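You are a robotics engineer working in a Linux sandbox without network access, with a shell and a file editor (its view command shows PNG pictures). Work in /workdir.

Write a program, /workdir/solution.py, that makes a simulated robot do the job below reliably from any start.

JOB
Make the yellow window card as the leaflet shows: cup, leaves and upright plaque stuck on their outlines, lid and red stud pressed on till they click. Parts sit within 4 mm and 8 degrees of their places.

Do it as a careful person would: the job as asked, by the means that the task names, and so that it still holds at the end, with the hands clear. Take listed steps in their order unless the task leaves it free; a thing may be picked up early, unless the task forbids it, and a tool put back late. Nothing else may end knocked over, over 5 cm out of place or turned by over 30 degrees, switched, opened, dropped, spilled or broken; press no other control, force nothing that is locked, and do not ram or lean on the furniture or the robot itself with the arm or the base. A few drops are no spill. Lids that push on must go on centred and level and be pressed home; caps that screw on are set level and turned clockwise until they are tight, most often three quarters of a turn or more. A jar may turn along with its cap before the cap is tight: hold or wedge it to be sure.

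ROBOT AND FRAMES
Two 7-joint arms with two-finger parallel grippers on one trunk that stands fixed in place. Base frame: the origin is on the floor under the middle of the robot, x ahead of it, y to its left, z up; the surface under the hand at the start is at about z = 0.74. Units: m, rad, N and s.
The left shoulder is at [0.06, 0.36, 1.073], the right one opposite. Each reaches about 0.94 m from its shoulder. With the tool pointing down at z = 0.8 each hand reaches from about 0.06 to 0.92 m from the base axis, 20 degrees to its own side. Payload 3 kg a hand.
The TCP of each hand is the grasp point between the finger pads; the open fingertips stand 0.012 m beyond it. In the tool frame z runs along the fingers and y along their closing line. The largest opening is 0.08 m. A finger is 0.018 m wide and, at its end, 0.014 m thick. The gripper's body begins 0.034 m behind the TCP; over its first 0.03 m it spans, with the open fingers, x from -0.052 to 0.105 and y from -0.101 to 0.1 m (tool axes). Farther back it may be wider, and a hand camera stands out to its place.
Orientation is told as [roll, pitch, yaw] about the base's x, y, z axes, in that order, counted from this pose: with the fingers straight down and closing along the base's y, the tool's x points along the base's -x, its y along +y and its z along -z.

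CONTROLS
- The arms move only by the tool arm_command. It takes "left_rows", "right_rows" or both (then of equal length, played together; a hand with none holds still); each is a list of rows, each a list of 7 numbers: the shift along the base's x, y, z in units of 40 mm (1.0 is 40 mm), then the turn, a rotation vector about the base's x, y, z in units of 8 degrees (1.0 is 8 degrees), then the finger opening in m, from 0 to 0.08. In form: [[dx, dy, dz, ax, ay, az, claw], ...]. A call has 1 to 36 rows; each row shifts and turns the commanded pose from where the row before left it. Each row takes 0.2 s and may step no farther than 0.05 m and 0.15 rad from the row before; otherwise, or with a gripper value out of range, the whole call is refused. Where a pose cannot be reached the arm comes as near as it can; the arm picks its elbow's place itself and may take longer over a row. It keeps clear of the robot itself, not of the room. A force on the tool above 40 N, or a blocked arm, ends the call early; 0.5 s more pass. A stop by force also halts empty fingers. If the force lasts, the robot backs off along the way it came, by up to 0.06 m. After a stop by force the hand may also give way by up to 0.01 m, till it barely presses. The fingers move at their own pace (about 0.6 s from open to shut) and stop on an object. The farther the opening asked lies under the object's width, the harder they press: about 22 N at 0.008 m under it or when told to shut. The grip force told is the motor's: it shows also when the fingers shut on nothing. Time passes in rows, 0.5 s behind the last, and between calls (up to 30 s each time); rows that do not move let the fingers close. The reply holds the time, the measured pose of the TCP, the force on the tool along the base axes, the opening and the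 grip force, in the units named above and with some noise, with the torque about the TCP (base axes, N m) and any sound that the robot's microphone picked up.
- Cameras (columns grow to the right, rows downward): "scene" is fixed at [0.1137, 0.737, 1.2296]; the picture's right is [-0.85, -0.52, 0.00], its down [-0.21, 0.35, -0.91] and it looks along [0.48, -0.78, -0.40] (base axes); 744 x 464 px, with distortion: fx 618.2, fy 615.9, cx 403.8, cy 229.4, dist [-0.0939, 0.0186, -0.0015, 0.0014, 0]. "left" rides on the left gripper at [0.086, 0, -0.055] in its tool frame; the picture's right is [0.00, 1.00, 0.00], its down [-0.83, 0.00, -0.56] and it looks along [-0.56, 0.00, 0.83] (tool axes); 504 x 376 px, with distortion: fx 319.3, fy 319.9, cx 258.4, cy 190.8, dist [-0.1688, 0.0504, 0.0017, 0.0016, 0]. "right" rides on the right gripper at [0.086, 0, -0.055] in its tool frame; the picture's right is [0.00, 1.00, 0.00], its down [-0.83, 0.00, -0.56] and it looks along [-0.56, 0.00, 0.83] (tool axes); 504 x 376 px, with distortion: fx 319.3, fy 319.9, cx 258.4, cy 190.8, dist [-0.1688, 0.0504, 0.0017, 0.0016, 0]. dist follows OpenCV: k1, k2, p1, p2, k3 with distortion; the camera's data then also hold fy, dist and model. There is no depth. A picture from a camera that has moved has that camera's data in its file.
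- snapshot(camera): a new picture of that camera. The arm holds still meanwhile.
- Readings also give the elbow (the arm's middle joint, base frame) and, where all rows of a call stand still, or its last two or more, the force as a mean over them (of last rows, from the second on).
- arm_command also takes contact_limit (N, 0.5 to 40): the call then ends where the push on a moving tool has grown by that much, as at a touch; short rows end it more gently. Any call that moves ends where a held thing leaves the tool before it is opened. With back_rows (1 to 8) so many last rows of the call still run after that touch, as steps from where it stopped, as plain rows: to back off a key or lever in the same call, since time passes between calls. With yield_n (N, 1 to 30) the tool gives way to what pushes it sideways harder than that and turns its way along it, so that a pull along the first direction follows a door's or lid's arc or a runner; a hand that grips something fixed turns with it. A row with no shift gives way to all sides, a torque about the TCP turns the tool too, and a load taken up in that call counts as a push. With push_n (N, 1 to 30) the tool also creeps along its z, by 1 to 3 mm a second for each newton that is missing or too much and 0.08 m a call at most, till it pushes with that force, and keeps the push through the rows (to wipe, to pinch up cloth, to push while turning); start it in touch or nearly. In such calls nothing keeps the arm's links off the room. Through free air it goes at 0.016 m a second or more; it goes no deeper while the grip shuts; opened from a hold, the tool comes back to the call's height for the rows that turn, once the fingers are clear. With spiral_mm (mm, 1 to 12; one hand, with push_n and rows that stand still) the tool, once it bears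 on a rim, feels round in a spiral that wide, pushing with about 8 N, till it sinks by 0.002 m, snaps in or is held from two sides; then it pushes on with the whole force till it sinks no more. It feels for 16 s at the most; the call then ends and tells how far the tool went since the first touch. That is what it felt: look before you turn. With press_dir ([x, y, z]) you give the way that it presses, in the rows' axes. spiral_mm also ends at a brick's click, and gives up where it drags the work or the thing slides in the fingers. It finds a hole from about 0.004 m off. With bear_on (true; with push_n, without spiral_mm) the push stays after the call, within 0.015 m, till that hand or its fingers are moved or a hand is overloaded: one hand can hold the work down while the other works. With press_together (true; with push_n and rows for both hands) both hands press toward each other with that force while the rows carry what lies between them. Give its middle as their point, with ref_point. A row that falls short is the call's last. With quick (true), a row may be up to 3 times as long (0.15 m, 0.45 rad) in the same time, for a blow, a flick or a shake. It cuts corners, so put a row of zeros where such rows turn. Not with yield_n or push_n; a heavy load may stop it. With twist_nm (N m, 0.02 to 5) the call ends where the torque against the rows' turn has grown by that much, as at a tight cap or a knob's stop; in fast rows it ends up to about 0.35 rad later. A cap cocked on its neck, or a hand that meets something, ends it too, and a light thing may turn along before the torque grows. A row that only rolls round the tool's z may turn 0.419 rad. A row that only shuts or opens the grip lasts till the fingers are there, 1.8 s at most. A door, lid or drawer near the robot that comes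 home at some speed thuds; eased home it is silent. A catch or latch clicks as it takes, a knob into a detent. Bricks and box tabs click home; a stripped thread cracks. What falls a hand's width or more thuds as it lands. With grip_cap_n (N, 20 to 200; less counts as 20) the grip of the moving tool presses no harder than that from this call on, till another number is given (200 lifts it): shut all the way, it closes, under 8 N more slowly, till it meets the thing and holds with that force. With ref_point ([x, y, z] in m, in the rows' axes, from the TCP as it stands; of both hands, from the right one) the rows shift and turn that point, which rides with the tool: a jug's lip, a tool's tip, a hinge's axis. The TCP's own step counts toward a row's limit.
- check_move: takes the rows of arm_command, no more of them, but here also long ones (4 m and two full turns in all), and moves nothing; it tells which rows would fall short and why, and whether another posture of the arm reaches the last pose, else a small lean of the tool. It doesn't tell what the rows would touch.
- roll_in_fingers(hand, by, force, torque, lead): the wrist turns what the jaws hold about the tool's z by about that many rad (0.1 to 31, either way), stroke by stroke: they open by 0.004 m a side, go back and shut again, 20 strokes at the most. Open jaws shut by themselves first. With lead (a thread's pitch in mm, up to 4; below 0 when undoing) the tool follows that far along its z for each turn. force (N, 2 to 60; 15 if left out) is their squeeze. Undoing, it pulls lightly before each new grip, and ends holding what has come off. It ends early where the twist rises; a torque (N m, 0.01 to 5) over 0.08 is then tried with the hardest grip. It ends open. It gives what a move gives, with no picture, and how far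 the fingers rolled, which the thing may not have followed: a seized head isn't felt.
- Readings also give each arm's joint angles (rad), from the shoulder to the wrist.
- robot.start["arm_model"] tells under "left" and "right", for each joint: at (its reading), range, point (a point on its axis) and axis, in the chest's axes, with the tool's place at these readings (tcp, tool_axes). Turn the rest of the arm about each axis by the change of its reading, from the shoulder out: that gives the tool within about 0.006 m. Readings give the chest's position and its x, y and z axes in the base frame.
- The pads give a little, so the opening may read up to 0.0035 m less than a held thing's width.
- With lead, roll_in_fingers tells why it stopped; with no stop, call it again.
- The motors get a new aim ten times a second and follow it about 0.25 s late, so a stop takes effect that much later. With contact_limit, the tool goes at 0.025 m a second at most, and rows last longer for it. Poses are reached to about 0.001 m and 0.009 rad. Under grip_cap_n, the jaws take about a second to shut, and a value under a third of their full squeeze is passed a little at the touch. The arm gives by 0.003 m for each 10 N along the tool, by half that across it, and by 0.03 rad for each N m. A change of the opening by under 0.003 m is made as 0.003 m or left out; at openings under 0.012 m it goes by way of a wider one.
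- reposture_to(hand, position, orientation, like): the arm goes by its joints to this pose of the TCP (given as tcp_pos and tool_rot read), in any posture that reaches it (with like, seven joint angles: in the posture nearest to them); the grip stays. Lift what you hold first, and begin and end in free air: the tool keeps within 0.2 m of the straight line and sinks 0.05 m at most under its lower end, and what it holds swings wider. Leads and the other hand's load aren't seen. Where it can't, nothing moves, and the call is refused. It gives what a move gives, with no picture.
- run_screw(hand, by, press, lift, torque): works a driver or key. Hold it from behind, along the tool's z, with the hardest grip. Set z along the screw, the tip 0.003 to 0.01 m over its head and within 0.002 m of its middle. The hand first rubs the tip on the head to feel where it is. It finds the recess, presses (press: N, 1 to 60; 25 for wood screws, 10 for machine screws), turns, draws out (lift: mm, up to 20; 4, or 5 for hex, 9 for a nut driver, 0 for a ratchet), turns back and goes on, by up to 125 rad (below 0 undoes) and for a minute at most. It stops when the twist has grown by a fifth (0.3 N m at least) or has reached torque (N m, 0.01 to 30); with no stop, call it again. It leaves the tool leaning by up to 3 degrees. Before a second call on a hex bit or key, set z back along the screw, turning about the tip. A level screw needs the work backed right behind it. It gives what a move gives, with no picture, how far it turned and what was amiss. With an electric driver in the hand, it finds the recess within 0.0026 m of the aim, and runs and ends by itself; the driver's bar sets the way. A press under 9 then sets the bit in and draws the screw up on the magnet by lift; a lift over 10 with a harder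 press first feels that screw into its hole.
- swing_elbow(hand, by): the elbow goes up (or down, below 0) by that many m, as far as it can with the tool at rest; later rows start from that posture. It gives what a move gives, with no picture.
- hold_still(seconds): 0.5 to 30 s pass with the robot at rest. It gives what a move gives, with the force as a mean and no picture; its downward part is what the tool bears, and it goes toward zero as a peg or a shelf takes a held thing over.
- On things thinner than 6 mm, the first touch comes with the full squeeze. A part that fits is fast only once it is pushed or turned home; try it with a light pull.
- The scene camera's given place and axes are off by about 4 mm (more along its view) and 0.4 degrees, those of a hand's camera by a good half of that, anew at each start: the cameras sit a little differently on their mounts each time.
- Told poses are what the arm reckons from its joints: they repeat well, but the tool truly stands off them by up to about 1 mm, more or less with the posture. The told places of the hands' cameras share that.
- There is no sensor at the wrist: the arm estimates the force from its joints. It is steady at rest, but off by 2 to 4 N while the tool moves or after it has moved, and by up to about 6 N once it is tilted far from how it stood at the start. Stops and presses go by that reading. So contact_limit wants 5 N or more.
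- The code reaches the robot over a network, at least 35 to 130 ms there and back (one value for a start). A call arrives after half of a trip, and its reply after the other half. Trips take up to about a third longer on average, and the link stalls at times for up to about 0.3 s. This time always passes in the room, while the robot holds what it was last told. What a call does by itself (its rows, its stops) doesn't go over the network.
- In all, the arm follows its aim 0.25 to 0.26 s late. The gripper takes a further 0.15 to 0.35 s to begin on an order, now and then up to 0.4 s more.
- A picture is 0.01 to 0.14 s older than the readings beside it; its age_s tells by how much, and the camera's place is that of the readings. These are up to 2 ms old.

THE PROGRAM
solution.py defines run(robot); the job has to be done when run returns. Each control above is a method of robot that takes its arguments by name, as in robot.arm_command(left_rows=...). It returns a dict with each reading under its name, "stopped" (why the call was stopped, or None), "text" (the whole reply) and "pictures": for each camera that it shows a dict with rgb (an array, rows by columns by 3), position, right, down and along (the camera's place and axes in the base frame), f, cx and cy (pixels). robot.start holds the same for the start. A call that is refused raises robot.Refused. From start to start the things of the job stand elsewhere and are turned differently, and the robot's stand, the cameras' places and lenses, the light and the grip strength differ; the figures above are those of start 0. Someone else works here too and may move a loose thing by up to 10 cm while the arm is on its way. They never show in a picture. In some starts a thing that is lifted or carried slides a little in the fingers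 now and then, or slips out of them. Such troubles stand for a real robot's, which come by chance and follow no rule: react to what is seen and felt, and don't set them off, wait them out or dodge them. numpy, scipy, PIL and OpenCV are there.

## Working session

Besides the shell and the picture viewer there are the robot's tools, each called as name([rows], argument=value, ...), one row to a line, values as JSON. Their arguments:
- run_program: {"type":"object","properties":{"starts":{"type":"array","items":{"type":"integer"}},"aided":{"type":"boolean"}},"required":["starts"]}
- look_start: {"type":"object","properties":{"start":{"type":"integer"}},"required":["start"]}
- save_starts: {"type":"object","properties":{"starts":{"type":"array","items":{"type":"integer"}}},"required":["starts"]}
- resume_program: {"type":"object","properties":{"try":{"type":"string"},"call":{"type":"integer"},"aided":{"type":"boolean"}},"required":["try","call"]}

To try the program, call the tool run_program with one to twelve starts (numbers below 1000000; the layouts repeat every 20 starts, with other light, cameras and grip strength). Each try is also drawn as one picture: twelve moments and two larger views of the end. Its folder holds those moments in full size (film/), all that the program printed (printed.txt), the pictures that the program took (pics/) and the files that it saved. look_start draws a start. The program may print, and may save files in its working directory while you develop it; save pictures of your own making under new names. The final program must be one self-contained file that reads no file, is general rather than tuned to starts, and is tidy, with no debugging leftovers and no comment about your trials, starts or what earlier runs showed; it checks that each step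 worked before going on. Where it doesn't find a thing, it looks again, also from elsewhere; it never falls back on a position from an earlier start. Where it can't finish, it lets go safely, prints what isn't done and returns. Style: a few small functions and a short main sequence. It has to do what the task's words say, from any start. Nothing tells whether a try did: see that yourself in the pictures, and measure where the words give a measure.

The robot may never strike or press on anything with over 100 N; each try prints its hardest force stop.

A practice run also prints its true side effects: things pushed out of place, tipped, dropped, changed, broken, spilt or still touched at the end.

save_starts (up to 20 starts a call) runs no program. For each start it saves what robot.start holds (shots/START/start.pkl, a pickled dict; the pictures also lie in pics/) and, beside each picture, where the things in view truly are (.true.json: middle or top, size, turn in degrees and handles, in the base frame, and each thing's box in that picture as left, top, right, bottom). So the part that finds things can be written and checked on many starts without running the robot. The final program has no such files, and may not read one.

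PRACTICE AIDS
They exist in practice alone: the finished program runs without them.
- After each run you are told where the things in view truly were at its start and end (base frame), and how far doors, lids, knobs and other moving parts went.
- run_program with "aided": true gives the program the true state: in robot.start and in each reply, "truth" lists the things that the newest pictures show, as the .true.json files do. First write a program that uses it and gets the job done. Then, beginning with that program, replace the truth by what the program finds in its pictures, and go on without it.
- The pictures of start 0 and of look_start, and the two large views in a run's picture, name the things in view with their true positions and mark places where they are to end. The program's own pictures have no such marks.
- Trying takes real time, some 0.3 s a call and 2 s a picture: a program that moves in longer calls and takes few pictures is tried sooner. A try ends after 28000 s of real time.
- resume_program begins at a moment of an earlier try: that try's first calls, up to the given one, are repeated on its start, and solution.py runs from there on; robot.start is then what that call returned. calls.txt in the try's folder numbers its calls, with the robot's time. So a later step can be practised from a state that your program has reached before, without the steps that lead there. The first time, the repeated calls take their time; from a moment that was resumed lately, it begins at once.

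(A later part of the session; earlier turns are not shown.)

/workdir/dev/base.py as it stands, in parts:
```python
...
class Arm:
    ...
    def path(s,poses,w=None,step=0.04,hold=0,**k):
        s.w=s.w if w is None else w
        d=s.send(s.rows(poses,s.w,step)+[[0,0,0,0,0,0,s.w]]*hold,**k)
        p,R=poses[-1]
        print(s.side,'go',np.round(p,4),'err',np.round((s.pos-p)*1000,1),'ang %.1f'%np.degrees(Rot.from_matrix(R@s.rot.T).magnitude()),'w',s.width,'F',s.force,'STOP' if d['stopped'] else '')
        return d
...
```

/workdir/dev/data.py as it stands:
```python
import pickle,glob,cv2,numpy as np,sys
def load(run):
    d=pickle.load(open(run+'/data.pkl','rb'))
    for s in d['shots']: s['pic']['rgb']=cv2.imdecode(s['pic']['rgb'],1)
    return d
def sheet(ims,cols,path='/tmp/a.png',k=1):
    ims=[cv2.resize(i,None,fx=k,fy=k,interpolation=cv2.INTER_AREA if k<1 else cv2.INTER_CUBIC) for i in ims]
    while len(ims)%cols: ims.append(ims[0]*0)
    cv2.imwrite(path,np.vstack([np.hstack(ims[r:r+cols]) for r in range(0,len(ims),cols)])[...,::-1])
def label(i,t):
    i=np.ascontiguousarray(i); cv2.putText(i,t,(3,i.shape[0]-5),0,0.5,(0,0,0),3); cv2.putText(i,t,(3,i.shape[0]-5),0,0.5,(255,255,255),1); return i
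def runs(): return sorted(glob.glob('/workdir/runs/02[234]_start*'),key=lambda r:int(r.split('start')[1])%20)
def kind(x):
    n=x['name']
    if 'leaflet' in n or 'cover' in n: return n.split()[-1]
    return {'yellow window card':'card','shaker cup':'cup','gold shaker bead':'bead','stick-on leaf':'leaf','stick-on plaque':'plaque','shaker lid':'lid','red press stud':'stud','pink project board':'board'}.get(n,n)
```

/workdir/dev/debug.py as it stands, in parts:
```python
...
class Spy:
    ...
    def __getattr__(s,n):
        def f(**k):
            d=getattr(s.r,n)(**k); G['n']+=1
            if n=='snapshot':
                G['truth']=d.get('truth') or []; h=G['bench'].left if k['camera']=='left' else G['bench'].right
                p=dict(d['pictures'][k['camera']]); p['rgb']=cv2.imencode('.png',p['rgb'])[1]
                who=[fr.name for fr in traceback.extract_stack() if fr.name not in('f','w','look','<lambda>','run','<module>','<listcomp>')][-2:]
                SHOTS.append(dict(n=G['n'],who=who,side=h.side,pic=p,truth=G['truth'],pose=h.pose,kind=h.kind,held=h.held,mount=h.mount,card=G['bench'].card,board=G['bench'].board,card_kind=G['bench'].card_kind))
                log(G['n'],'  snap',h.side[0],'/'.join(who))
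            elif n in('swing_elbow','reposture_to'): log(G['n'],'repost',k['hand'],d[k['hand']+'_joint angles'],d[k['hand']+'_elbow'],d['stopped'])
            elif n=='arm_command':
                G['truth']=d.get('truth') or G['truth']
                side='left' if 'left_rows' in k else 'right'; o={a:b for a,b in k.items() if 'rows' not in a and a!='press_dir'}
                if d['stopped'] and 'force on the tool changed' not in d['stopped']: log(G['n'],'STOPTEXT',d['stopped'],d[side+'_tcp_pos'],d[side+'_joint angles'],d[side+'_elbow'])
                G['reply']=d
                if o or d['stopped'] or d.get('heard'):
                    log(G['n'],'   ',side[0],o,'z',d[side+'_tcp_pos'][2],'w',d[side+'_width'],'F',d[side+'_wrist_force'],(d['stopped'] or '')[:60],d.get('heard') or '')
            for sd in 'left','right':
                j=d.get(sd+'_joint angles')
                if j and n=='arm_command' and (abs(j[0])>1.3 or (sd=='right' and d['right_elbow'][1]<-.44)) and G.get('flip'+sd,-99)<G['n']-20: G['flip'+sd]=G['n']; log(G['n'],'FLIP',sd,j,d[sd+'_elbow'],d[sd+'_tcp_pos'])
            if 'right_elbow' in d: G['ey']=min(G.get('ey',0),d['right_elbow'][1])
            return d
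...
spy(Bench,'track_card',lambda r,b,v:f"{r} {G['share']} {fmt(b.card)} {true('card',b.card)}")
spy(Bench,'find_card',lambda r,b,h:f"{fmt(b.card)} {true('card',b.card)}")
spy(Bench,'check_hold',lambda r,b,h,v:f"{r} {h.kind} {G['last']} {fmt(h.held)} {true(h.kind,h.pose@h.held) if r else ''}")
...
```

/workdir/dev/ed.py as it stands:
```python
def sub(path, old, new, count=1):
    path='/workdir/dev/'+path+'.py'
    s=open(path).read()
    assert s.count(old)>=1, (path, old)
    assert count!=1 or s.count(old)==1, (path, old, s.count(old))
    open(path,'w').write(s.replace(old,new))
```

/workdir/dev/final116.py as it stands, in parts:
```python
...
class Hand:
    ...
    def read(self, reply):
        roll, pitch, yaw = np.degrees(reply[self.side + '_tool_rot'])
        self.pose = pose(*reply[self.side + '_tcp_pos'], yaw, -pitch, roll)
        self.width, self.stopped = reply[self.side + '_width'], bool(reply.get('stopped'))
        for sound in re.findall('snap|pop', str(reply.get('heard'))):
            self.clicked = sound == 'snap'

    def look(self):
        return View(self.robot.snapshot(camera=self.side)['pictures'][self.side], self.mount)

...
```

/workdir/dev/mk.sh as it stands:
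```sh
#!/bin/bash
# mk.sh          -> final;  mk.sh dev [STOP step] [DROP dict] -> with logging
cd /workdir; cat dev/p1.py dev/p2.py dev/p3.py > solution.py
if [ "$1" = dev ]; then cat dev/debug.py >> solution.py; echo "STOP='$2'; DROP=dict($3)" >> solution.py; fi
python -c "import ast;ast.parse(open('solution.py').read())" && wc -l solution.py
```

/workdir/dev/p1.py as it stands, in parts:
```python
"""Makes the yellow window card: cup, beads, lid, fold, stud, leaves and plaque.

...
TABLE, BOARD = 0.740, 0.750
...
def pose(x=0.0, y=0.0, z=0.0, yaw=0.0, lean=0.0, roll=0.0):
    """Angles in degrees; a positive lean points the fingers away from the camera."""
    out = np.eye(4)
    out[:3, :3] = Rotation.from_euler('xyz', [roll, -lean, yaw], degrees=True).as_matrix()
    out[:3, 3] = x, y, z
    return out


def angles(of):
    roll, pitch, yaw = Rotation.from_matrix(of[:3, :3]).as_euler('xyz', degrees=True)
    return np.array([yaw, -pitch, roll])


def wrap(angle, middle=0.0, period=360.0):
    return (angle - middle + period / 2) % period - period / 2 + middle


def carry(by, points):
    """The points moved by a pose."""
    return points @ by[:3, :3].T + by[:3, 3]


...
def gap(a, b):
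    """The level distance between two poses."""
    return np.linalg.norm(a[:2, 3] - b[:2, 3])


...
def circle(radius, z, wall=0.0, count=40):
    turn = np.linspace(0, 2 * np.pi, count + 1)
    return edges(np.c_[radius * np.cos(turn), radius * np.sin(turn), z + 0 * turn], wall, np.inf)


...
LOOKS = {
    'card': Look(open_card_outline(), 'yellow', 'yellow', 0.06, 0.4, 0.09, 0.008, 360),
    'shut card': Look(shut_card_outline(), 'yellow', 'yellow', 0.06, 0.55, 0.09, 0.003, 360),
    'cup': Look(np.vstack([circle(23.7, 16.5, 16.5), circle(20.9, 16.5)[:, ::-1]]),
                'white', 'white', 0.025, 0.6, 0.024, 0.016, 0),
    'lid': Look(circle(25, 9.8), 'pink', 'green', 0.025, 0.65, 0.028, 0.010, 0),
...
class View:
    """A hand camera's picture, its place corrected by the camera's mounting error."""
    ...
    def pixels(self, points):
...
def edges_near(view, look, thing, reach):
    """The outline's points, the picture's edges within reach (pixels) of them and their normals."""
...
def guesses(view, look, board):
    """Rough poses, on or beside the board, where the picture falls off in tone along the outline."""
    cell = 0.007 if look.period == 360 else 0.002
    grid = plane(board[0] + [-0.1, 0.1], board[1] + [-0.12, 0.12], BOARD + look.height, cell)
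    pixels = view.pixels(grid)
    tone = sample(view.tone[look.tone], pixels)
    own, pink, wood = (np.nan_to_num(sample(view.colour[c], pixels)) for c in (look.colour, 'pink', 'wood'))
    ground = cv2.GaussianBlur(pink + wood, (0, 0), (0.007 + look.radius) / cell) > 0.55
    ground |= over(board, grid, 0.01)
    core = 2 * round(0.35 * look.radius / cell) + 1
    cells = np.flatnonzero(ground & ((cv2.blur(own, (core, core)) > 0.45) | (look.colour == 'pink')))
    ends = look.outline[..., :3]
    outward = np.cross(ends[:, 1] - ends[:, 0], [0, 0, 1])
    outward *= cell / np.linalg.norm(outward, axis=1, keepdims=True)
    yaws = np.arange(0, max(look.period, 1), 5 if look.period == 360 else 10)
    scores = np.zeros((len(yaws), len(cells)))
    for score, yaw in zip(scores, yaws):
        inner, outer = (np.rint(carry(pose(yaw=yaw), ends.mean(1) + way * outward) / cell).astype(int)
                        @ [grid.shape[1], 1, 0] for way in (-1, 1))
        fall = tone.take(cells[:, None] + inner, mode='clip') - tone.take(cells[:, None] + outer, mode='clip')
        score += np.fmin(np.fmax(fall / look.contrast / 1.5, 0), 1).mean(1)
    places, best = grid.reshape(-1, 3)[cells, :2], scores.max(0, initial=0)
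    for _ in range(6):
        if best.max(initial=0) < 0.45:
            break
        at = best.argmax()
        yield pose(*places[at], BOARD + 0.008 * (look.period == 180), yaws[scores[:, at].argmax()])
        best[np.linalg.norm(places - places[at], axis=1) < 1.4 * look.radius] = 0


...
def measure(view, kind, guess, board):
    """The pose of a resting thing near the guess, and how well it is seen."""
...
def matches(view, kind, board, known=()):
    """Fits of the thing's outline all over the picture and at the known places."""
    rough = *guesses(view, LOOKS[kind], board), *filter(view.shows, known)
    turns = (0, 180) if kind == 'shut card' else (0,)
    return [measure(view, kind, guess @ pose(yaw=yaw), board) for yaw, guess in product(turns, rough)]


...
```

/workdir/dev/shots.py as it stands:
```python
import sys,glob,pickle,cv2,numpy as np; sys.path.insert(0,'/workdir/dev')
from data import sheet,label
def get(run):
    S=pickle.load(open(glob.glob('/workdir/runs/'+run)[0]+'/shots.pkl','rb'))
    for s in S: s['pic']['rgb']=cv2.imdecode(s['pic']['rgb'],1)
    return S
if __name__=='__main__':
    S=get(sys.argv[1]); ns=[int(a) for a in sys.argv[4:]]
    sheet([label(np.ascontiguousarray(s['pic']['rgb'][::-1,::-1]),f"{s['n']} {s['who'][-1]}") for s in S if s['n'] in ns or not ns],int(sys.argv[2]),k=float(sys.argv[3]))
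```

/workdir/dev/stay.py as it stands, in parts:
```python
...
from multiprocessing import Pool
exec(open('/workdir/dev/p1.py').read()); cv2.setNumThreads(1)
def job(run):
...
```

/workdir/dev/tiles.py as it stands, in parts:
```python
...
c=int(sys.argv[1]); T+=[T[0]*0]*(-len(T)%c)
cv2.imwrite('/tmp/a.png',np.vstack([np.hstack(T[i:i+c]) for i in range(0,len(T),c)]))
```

```bash
cd /workdir && cat > dev/fc.py <<'EOF'
import sys,pickle,glob; sys.path.insert(0,'/workdir/dev')
exec(open('/workdir/dev/p1.py').read())
from shots import get
T=[]
for d in sorted(glob.glob('/workdir/runs/118_*')):
    S=[s for s in get(d.split('/')[-1]) if s['who'][-1]=='find_card' and s['card_kind']=='shut card']
    for s in S[:2]:
        v=View(s['pic'],s['mount']); c=[x for x in s['truth'] if x['name']=='yellow window card'][0]; C=pose(*c['centre'][:2],BOARD,c['yaw'])
        m=matches(v,'shut card',s['board']); t,sh=measure(v,'shut card',C,s['board'])
        print(d[-3:],s['n'],'true share',round(sh,2),[(round(1000*gap(a,C)),round(wrap(angles(a)[0]-c['yaw'])),round(float(b),2)) for a,b in m if b>.2 or gap(a,C)<.02])
        if s is S[0] and d[-3:] in('432','442','446','441'):
            im=cv2.resize(s['pic']['rgb'],None,fx=1.5,fy=1.5); P,F,N,G=edges_near(v,LOOKS['shut card'],t,3); D=v.pixels(carry(t,P))
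            for p,f,n,g in zip(D,F,N,G): cv2.circle(im,tuple(np.int32(p*1.5)),2,(0,0,255) if g and abs((p-f)@n)<1.3 else (255,0,0),-1)
            T.append(im)
cv2.imwrite('/tmp/a.png',np.vstack([np.hstack(T[:2]),np.hstack(T[2:4])])[...,::-1])
EOF
python dev/fc.py
```

```text
429 380 true share 0.86 [(13, -180, 0.41), (1, 0, 0.86)]
429 401 true share 0.87 [(1, -1, 0.87), (1, 179, 0.71)]
432 315 true share 0.88 [(16, -31, 0.27), (17, 146, 0.08)]
432 333 true share 0.88 [(0, 0, 0.88), (0, -180, 0.7)]
440 678 true share 0.87 [(2, 0, 0.87), (2, 180, 0.7)]
440 699 true share 0.88 [(7, -17, 0.26), (12, 164, 0.08)]
441 323 true share 0.87 [(1, 0, 0.87), (0, -180, 0.7)]
441 344 true share 0.88 [(1, 0, 0.88), (1, 180, 0.7)]
442 327 true share 0.88 [(14, -30, 0.27), (15, 151, 0.09)]
442 345 true share 0.87 [(1, 0, 0.87), (1, 180, 0.7)]
443 315 true share 0.88 [(1, 0, 0.88), (1, 180, 0.71)]
443 336 true share 0.87 [(14, 180, 0.41), (0, 0, 0.87)]
444 306 true share 0.87 [(1, 0, 0.87), (1, -180, 0.71)]
444 327 true share 0.87 [(0, 0, 0.87), (0, -180, 0.71)]
445 319 true share 0.88 [(14, -180, 0.41), (1, 0, 0.88)]
445 340 true share 0.88 [(14, 180, 0.41), (1, 0, 0.88)]
446 298 true share 0.88 [(17, -33, 0.26)]
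446 316 true share 0.88 [(17, -33, 0.27)]
447 403 true share 0.87 [(1, 0, 0.87), (1, -180, 0.7)]
447 424 true share 0.87 [(18, -33, 0.26)]
448 329 true share 0.87 [(0, 0, 0.87), (0, -180, 0.7)]
448 350 true share 0.87 [(0, 0, 0.87), (0, -180, 0.7)]
449 321 true share 0.87 [(1, 0, 0.87), (1, -180, 0.72)]
449 342 true share 0.88 [(1, 0, 0.88), (1, 180, 0.72)]
```

View /tmp/a.png

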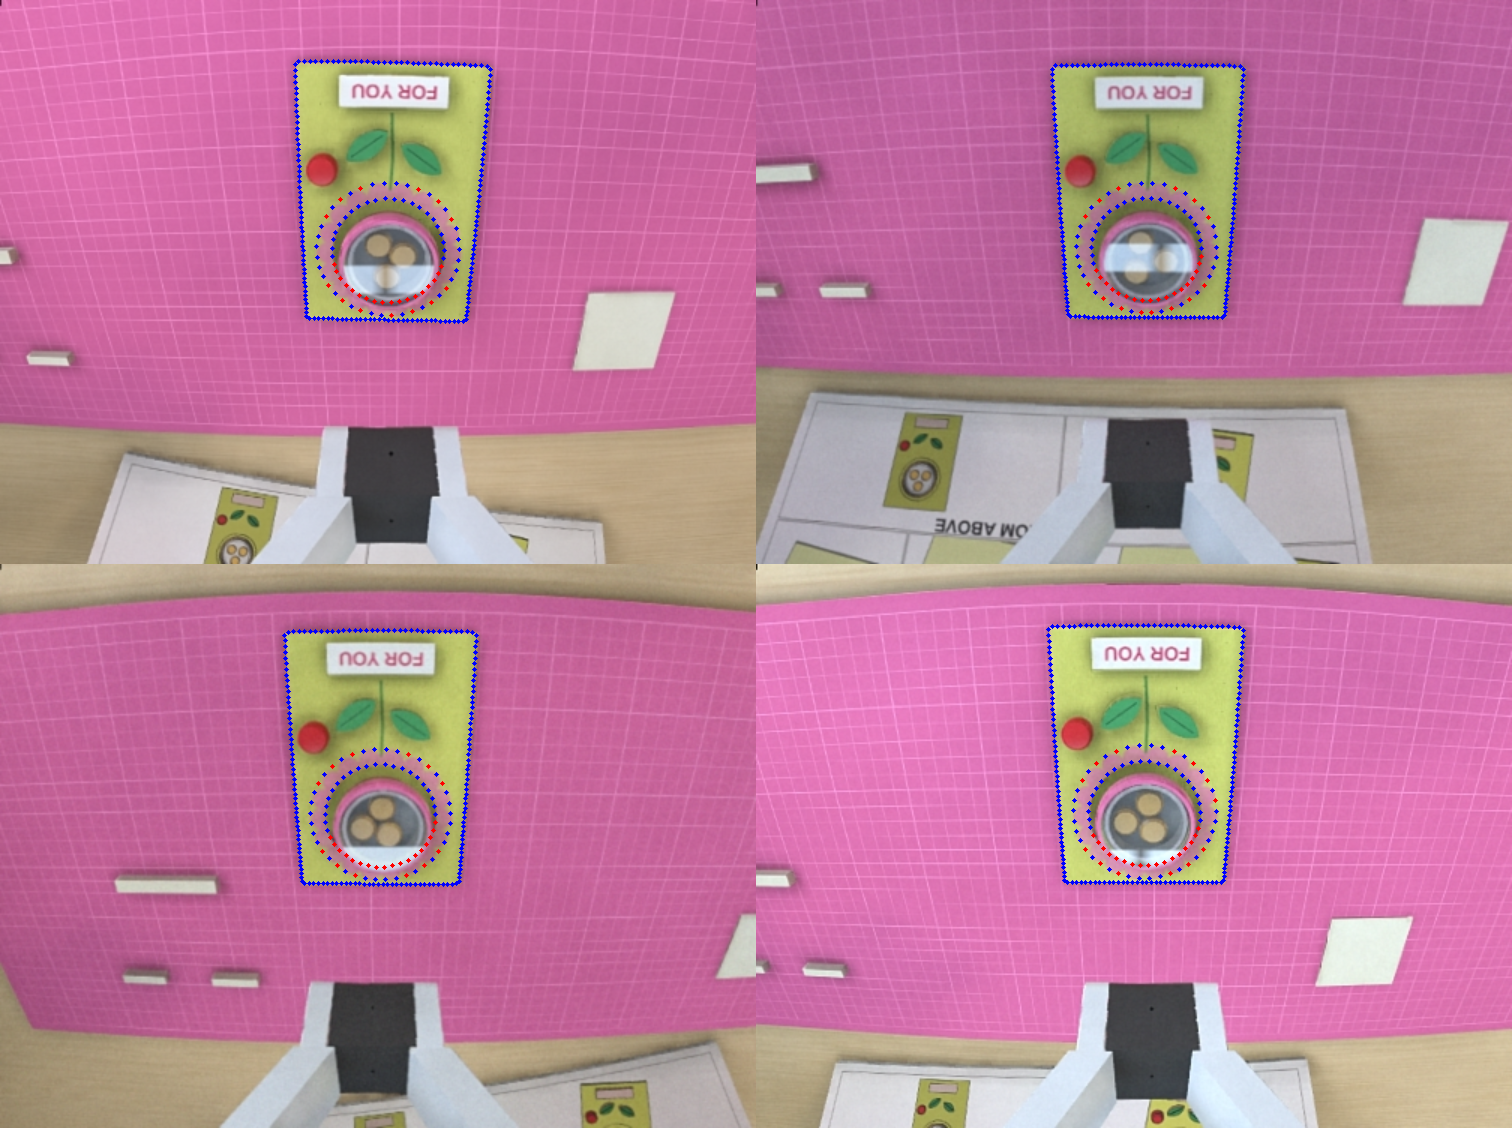

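```bash
cd /workdir && nproc && cat > dev/fc2.py <<'EOF'
import sys,pickle,glob; sys.path.insert(0,'/workdir/dev')
from multiprocessing import Pool
from shots import get
import numpy as np, cv2
cv2.setNumThreads(1)
src=open('/workdir/dev/p1.py').read(); M={}
for t in (.45,.3,.2):
    M[t]={}; exec(src.replace("(core, core)) > 0.45)",f"(core, core)) > {t})"),M[t])
def one(d):
    out=[]
    for s in get(d.split('/')[-1]):
        c=[x for x in s['truth'] if x['name']=='yellow window card']
        if s['board'] is None or not c or c[0]['centre'][2]>.76 or s['who'][-1] not in('find_card','survey','inspect'): continue
        c=c[0]; row=[s['card_kind'],s['who'][-1]]
        for t,m in M.items():
            v=m['View'](s['pic'],s['mount']); C=m['pose'](*c['centre'][:2],.75,c['yaw'])
            f=m['find']([v],s['card_kind'],s['board'])
            row.append(0 if not f else 1 if m['gap'](f[0],C)<.008 and abs(m['wrap'](m['angles'](f[0])[0]-c['yaw']))<4 else 2)
        if 2 in row[2:]: print(d[-3:],s['n'],row,flush=True)
        out.append(row)
    return out
R=sum(Pool(4).map(one,sorted(glob.glob('/workdir/runs/118_*'))),[])
for k in sorted({tuple(r[:2]) for r in R}):
    A=np.array([r[2:] for r in R if tuple(r[:2])==k]); print(k,len(A),'right',(A==1).sum(0),'wrong',(A==2).sum(0))
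EOF
time python dev/fc2.py
```

```text
2
448 113 ['card', 'survey', 2, 2, 2]
('card', 'find_card') 13 right [13 13 13] wrong [0 0 0]
('card', 'inspect') 124 right [122 122 122] wrong [0 0 0]
('card', 'survey') 4 right [2 2 2] wrong [1 1 1]
('shut card', 'find_card') 36 right [20 36 36] wrong [0 0 0]
('shut card', 'inspect') 92 right [88 92 92] wrong [0 0 0]
('shut card', 'survey') 102 right [36 60 63] wrong [0 0 0]
real	0m51.744s
user	1m39.650s
sys	0m0.813s
```

```bash
cd /workdir && cmp solution.py dev/final116.py && echo "solution is the validated build" && cat dev/ed.py && python - <<'EOF'
import sys; sys.path.insert(0,'/workdir/dev')
from ed import sub
sub('p1',"""    cell = 0.007 if look.period == 360 else 0.002
""","""    cell, fill, turn = (0.007, 0.25, 5) if look.period == 360 else (0.002, 0.45, 10)
""")
sub('p1',"(core, core)) > 0.45)","(core, core)) > fill)")
sub('p1',"max(look.period, 1), 5 if look.period == 360 else 10)","max(look.period, 1), turn)")
EOF
cat dev/p1.py dev/p2.py dev/p3.py | diff - dev/final116.py
python - <<'EOF'
import sys; sys.path.insert(0,'/workdir/dev')
exec(open('/workdir/dev/p1.py').read())
from shots import get
s=[s for s in get('118_start448') if s['n']==113][0]
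v=View(s['pic'],s['mount']); c=[x for x in s['truth'] if x['name']=='yellow window card'][0]; print(c['centre'],c['yaw'])
for t,sh in matches(v,'card',s['board']): print(np.round(t[:3,3],4),np.round(angles(t),1),round(sh,2))
EOF
grep -n "survey {" runs/118_start448/log.txt | cut -c1-170
```

```text
solution is the validated build
def sub(path, old, new, count=1):
    path='/workdir/dev/'+path+'.py'
    s=open(path).read()
    assert s.count(old)>=1, (path, old)
    assert count!=1 or s.count(old)==1, (path, old, s.count(old))
    open(path,'w').write(s.replace(old,new))
233c233
<     cell, fill, turn = (0.007, 0.25, 5) if look.period == 360 else (0.002, 0.45, 10)
---
>     cell = 0.007 if look.period == 360 else 0.002
241c241
<     cells = np.flatnonzero(ground & ((cv2.blur(own, (core, core)) > fill) | (look.colour == 'pink')))
---
>     cells = np.flatnonzero(ground & ((cv2.blur(own, (core, core)) > 0.45) | (look.colour == 'pink')))
245c245
<     yaws = np.arange(0, max(look.period, 1), turn)
---
>     yaws = np.arange(0, max(look.period, 1), 5 if look.period == 360 else 10)
[0.564, -0.041, 0.754] 167.0
[ 0.6632 -0.0611  0.75  ] [-12.8   0.    0. ] 0.43
9:15 survey {'cup': 1, 'lid': 2, 'bead': 3, 'stud': 1, 'leaf': 2, 'plaque': 1} card [562.2 -42.2 750.8][166.8 0.0 -0.3]
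88:115 survey {'cup': 1, 'lid': 1, 'bead': 3, 'stud': 1, 'leaf': 2, 'plaque': 1} card [563.9 -40.2 750.8][167.0 0.0 -0.4]
```

```bash
cd /workdir && sed -n '/=== step first leaf/,/=== step hold/p' runs/118_start447/log.txt | cut -c1-170 | grep -v "repost\|END\|grip_cap\|snap \|track_card True" | head -60; for s in 432 429 440 441 442 443 444 445 446 447 448 449; do echo $s $(grep -c "left the tool; the" runs/118_start$s/log.txt) $(grep -c "card_stays True" runs/118_start$s/log.txt) $(grep -c "track_card False" runs/118_start$s/log.txt); done
```

```text
263 === step first leaf
272     r {'contact_limit': 8} z 0.7718 w 0.0274 F [-0.1, -1.0, 2.7]  
274 grasp True right leaf [630.7 -206.1 759.4][90.1 0.0 -0.0] grip [ 0. -0.  0.] 
276 check_hold True leaf [0.62, 0.66, 0.0] [0.0 -0.8 -12.1][0.3 -1.1 0.1] Terr[0.1 -1.9 1.4] yaw-124.0 tilt0
278 check_hold True leaf [0.72, 0.75, 0.09] [0.1 -0.7 -12.0][0.2 -1.3 0.1] Terr[-0.1 -1.9 1.8] yaw-125.0 tilt1
280     r {'contact_limit': 6} z 0.7669 w 0.011 F [0.4, -1.7, 0.3] stopped in row 8 (right hand): the force on the tool changed 
286 inspect leaf 1.0 [-0.9 0.1 -0.0][0.4 0.0 -0.0]Terr[0.0 -1.1 1.0] yaw-124.0 tilt0
289     r {'contact_limit': 6} z 0.7704 w 0.0 F [0.6, -0.4, 2.9] stopped in row 10 (right hand): the force on the tool change 
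290     r {'push_n': 10} z 0.7699 w 0.0 F [-0.4, -1.1, 9.7]  
293 inspect leaf 1.0 [-1.0 0.1 -0.0][0.3 0.0 -0.0]Terr[0.5 -1.3 1.3] yaw-125.0 tilt0
293 === step second leaf
299     r {'contact_limit': 8} z 0.7721 w 0.028 F [0.5, -0.3, 2.0]  
301 grasp True right leaf [630.8 -136.0 759.7][90.0 0.0 0.0] grip [ 0. -0.  0.] 
302 STOPTEXT stopped in row 19 (right hand): the held thing left the tool; the commanded pose is now the measured one [0.5636, -0.0637, 0.807] [0.801, 0.55, -0.258, 2.073
302     r {} z 0.807 w 0.0 F [2.2, -0.1, -1.7] stopped in row 19 (right hand): the held thing left the tool 
306 check_hold False None [1.0, 1.0, 1.0] [0.0 0.0 -12.0][0.0 -0.0 0.0] 
308 inspect leaf 0.0 
314     r {'contact_limit': 8} z 0.7751 w 0.0278 F [1.7, -1.1, 2.4] stopped in row 5 (right hand): the force on the tool changed 
315 grasp False right leaf [575.8 -95.4 754.2][52.8 -0.0 -0.0] grip [ 0. -0.  0.] 
321     r {'contact_limit': 8} z 0.765 w 0.0358 F [0.7, 0.3, 6.3]  
326 grasp False right leaf [576.1 -91.6 752.5][52.3 -0.0 -0.0] grip [-90.  -0.   0.] SPARE
332     r {'contact_limit': 8} z 0.7652 w 0.0278 F [-0.5, -0.2, 1.3]  
334 grasp True right leaf [581.4 -95.2 753.6][151.7 0.0 -0.0] grip [180.  -0.   0.] 
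336 check_hold True leaf [0.72, 0.03, 0.0] [1.3 0.5 -11.5][-178.7 2.2 0.1] Terr[-2.1 3.8 3.2] yaw127.0 tilt0
338 check_hold True leaf [0.88, 0.88, 0.0] [1.4 0.5 -11.7][-178.5 2.1 0.0] Terr[-1.8 3.5 2.3] yaw126.0 tilt3
340     r {'contact_limit': 6} z 0.7672 w 0.0115 F [-0.5, -2.8, 3.1] stopped in row 9 (right hand): the force on the tool changed 
346 inspect leaf 1.0 [3.3 0.6 -0.0][-0.6 -0.0 0.0]Terr[-0.3 1.4 1.7] yaw125.0 tilt0
352     r {'contact_limit': 8} z 0.7669 w 0.0275 F [-0.9, -0.7, 1.3]  
355 card_stays True Terr[-0.0 1.8 2.1] yaw-90.0 tilt0
355 grasp True right leaf [543.7 -53.9 754.6][124.6 0.0 -0.0] grip [180.  -0.   0.] 
357 check_hold True leaf [0.72, 0.78, 0.0] [-0.1 0.6 -12.3][-179.1 0.9 0.0] Terr[-0.3 0.8 1.0] yaw126.0 tilt1
359 check_hold True leaf [0.75, 0.78, 0.0] [-0.0 0.7 -12.4][-179.4 1.1 0.0] Terr[-0.0 1.3 1.1] yaw125.0 tilt1
361     r {'contact_limit': 6} z 0.7663 w 0.0115 F [0.5, -1.0, 1.7] stopped in row 9 (right hand): the force on the tool changed 
367 inspect leaf 1.0 [-0.1 1.5 -0.1][-0.0 -0.0 -0.0]Terr[-0.8 1.3 1.5] yaw126.0 tilt0
370     r {'contact_limit': 6} z 0.7703 w 0.0 F [0.1, -1.8, 2.9] stopped in row 10 (right hand): the force on the tool change 
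371     r {'push_n': 10} z 0.7699 w 0.0 F [0.0, -2.4, 10.1]  
374 inspect leaf 1.0 [-0.0 1.5 -0.0][0.1 -0.0 -0.0]Terr[0.0 1.8 1.8] yaw126.0 tilt0
374 === step plaque
380     r {'contact_limit': 8} z 0.7716 w 0.0704 F [0.7, 0.2, 3.0]  
382 grasp True right plaque [549.7 -169.9 758.9][0.1 0.0 0.0] grip [ 0. -0.  0.] 
384 check_hold True plaque [0.98, 1.0, 0.1] [0.5 -0.2 -13.4][0.5 1.0 -0.2] Terr[0.3 0.1 0.0] yaw-90.0 tilt1
386 check_hold True plaque [1.0, 1.0, 0.12] [0.9 -0.3 -13.5][0.4 1.3 -0.3] Terr[0.6 0.1 0.4] yaw-90.0 tilt1
388     r {'contact_limit': 6} z 0.7663 w 0.0547 F [-0.3, -0.6, 1.3] stopped in row 11 (right hand): the force on the tool change 
394 inspect plaque 1.0 [-2.1 -0.1 -0.1][0.1 0.1 -0.0]Terr[-1.1 0.5 1.6] yaw-90.0 tilt0
397     r {'contact_limit': 6} z 0.7704 w 0.0 F [0.5, -1.3, 0.8] stopped in row 11 (right hand): the force on the tool change 
398     r {'push_n': 10} z 0.7698 w 0.0 F [-0.5, -0.9, 8.6]  
401 inspect plaque 1.0 [-1.9 -0.1 -0.2][0.1 -0.0 -0.0]Terr[-1.2 0.4 1.5] yaw-90.0 tilt0
401 === step hold
432 0 0 0
429 1 0 0
440 4 0 1
441 0 0 0
442 1 0 0
443 0 0 0
444 0 0 0
445 0 0 0
446 1 0 0
447 3 1 0
448 1 0 0
449 0 0 0
```

```bash
cd /workdir && dev/mk.sh && awk 'length>120' solution.py | wc -l && cp solution.py dev/final119.py && sed -n 229,262p solution.py
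```

```text
1241 solution.py
0


def guesses(view, look, board):
    """Rough poses, on or beside the board, where the picture falls off in tone along the outline."""
    cell, fill, turn = (0.007, 0.25, 5) if look.period == 360 else (0.002, 0.45, 10)
    grid = plane(board[0] + [-0.1, 0.1], board[1] + [-0.12, 0.12], BOARD + look.height, cell)
    pixels = view.pixels(grid)
    tone = sample(view.tone[look.tone], pixels)
    own, pink, wood = (np.nan_to_num(sample(view.colour[c], pixels)) for c in (look.colour, 'pink', 'wood'))
    ground = cv2.GaussianBlur(pink + wood, (0, 0), (0.007 + look.radius) / cell) > 0.55
    ground |= over(board, grid, 0.01)
    core = 2 * round(0.35 * look.radius / cell) + 1
    cells = np.flatnonzero(ground & ((cv2.blur(own, (core, core)) > fill) | (look.colour == 'pink')))
    ends = look.outline[..., :3]
    outward = np.cross(ends[:, 1] - ends[:, 0], [0, 0, 1])
    outward *= cell / np.linalg.norm(outward, axis=1, keepdims=True)
    yaws = np.arange(0, max(look.period, 1), turn)
    scores = np.zeros((len(yaws), len(cells)))
    for score, yaw in zip(scores, yaws):
        inner, outer = (np.rint(carry(pose(yaw=yaw), ends.mean(1) + way * outward) / cell).astype(int)
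                        @ [grid.shape[1], 1, 0] for way in (-1, 1))
        fall = tone.take(cells[:, None] + inner, mode='clip') - tone.take(cells[:, None] + outer, mode='clip')
        score += np.fmin(np.fmax(fall / look.contrast / 1.5, 0), 1).mean(1)
    places, best = grid.reshape(-1, 3)[cells, :2], scores.max(0, initial=0)
    for _ in range(6):
        if best.max(initial=0) < 0.45:
            break
        at = best.argmax()
        yield pose(*places[at], BOARD + 0.008 * (look.period == 180), yaws[scores[:, at].argmax()])
        best[np.linalg.norm(places - places[at], axis=1) < 1.4 * look.radius] = 0


def at_level(view, thing, level):
    """The pose slid along the line of sight to a height."""
```

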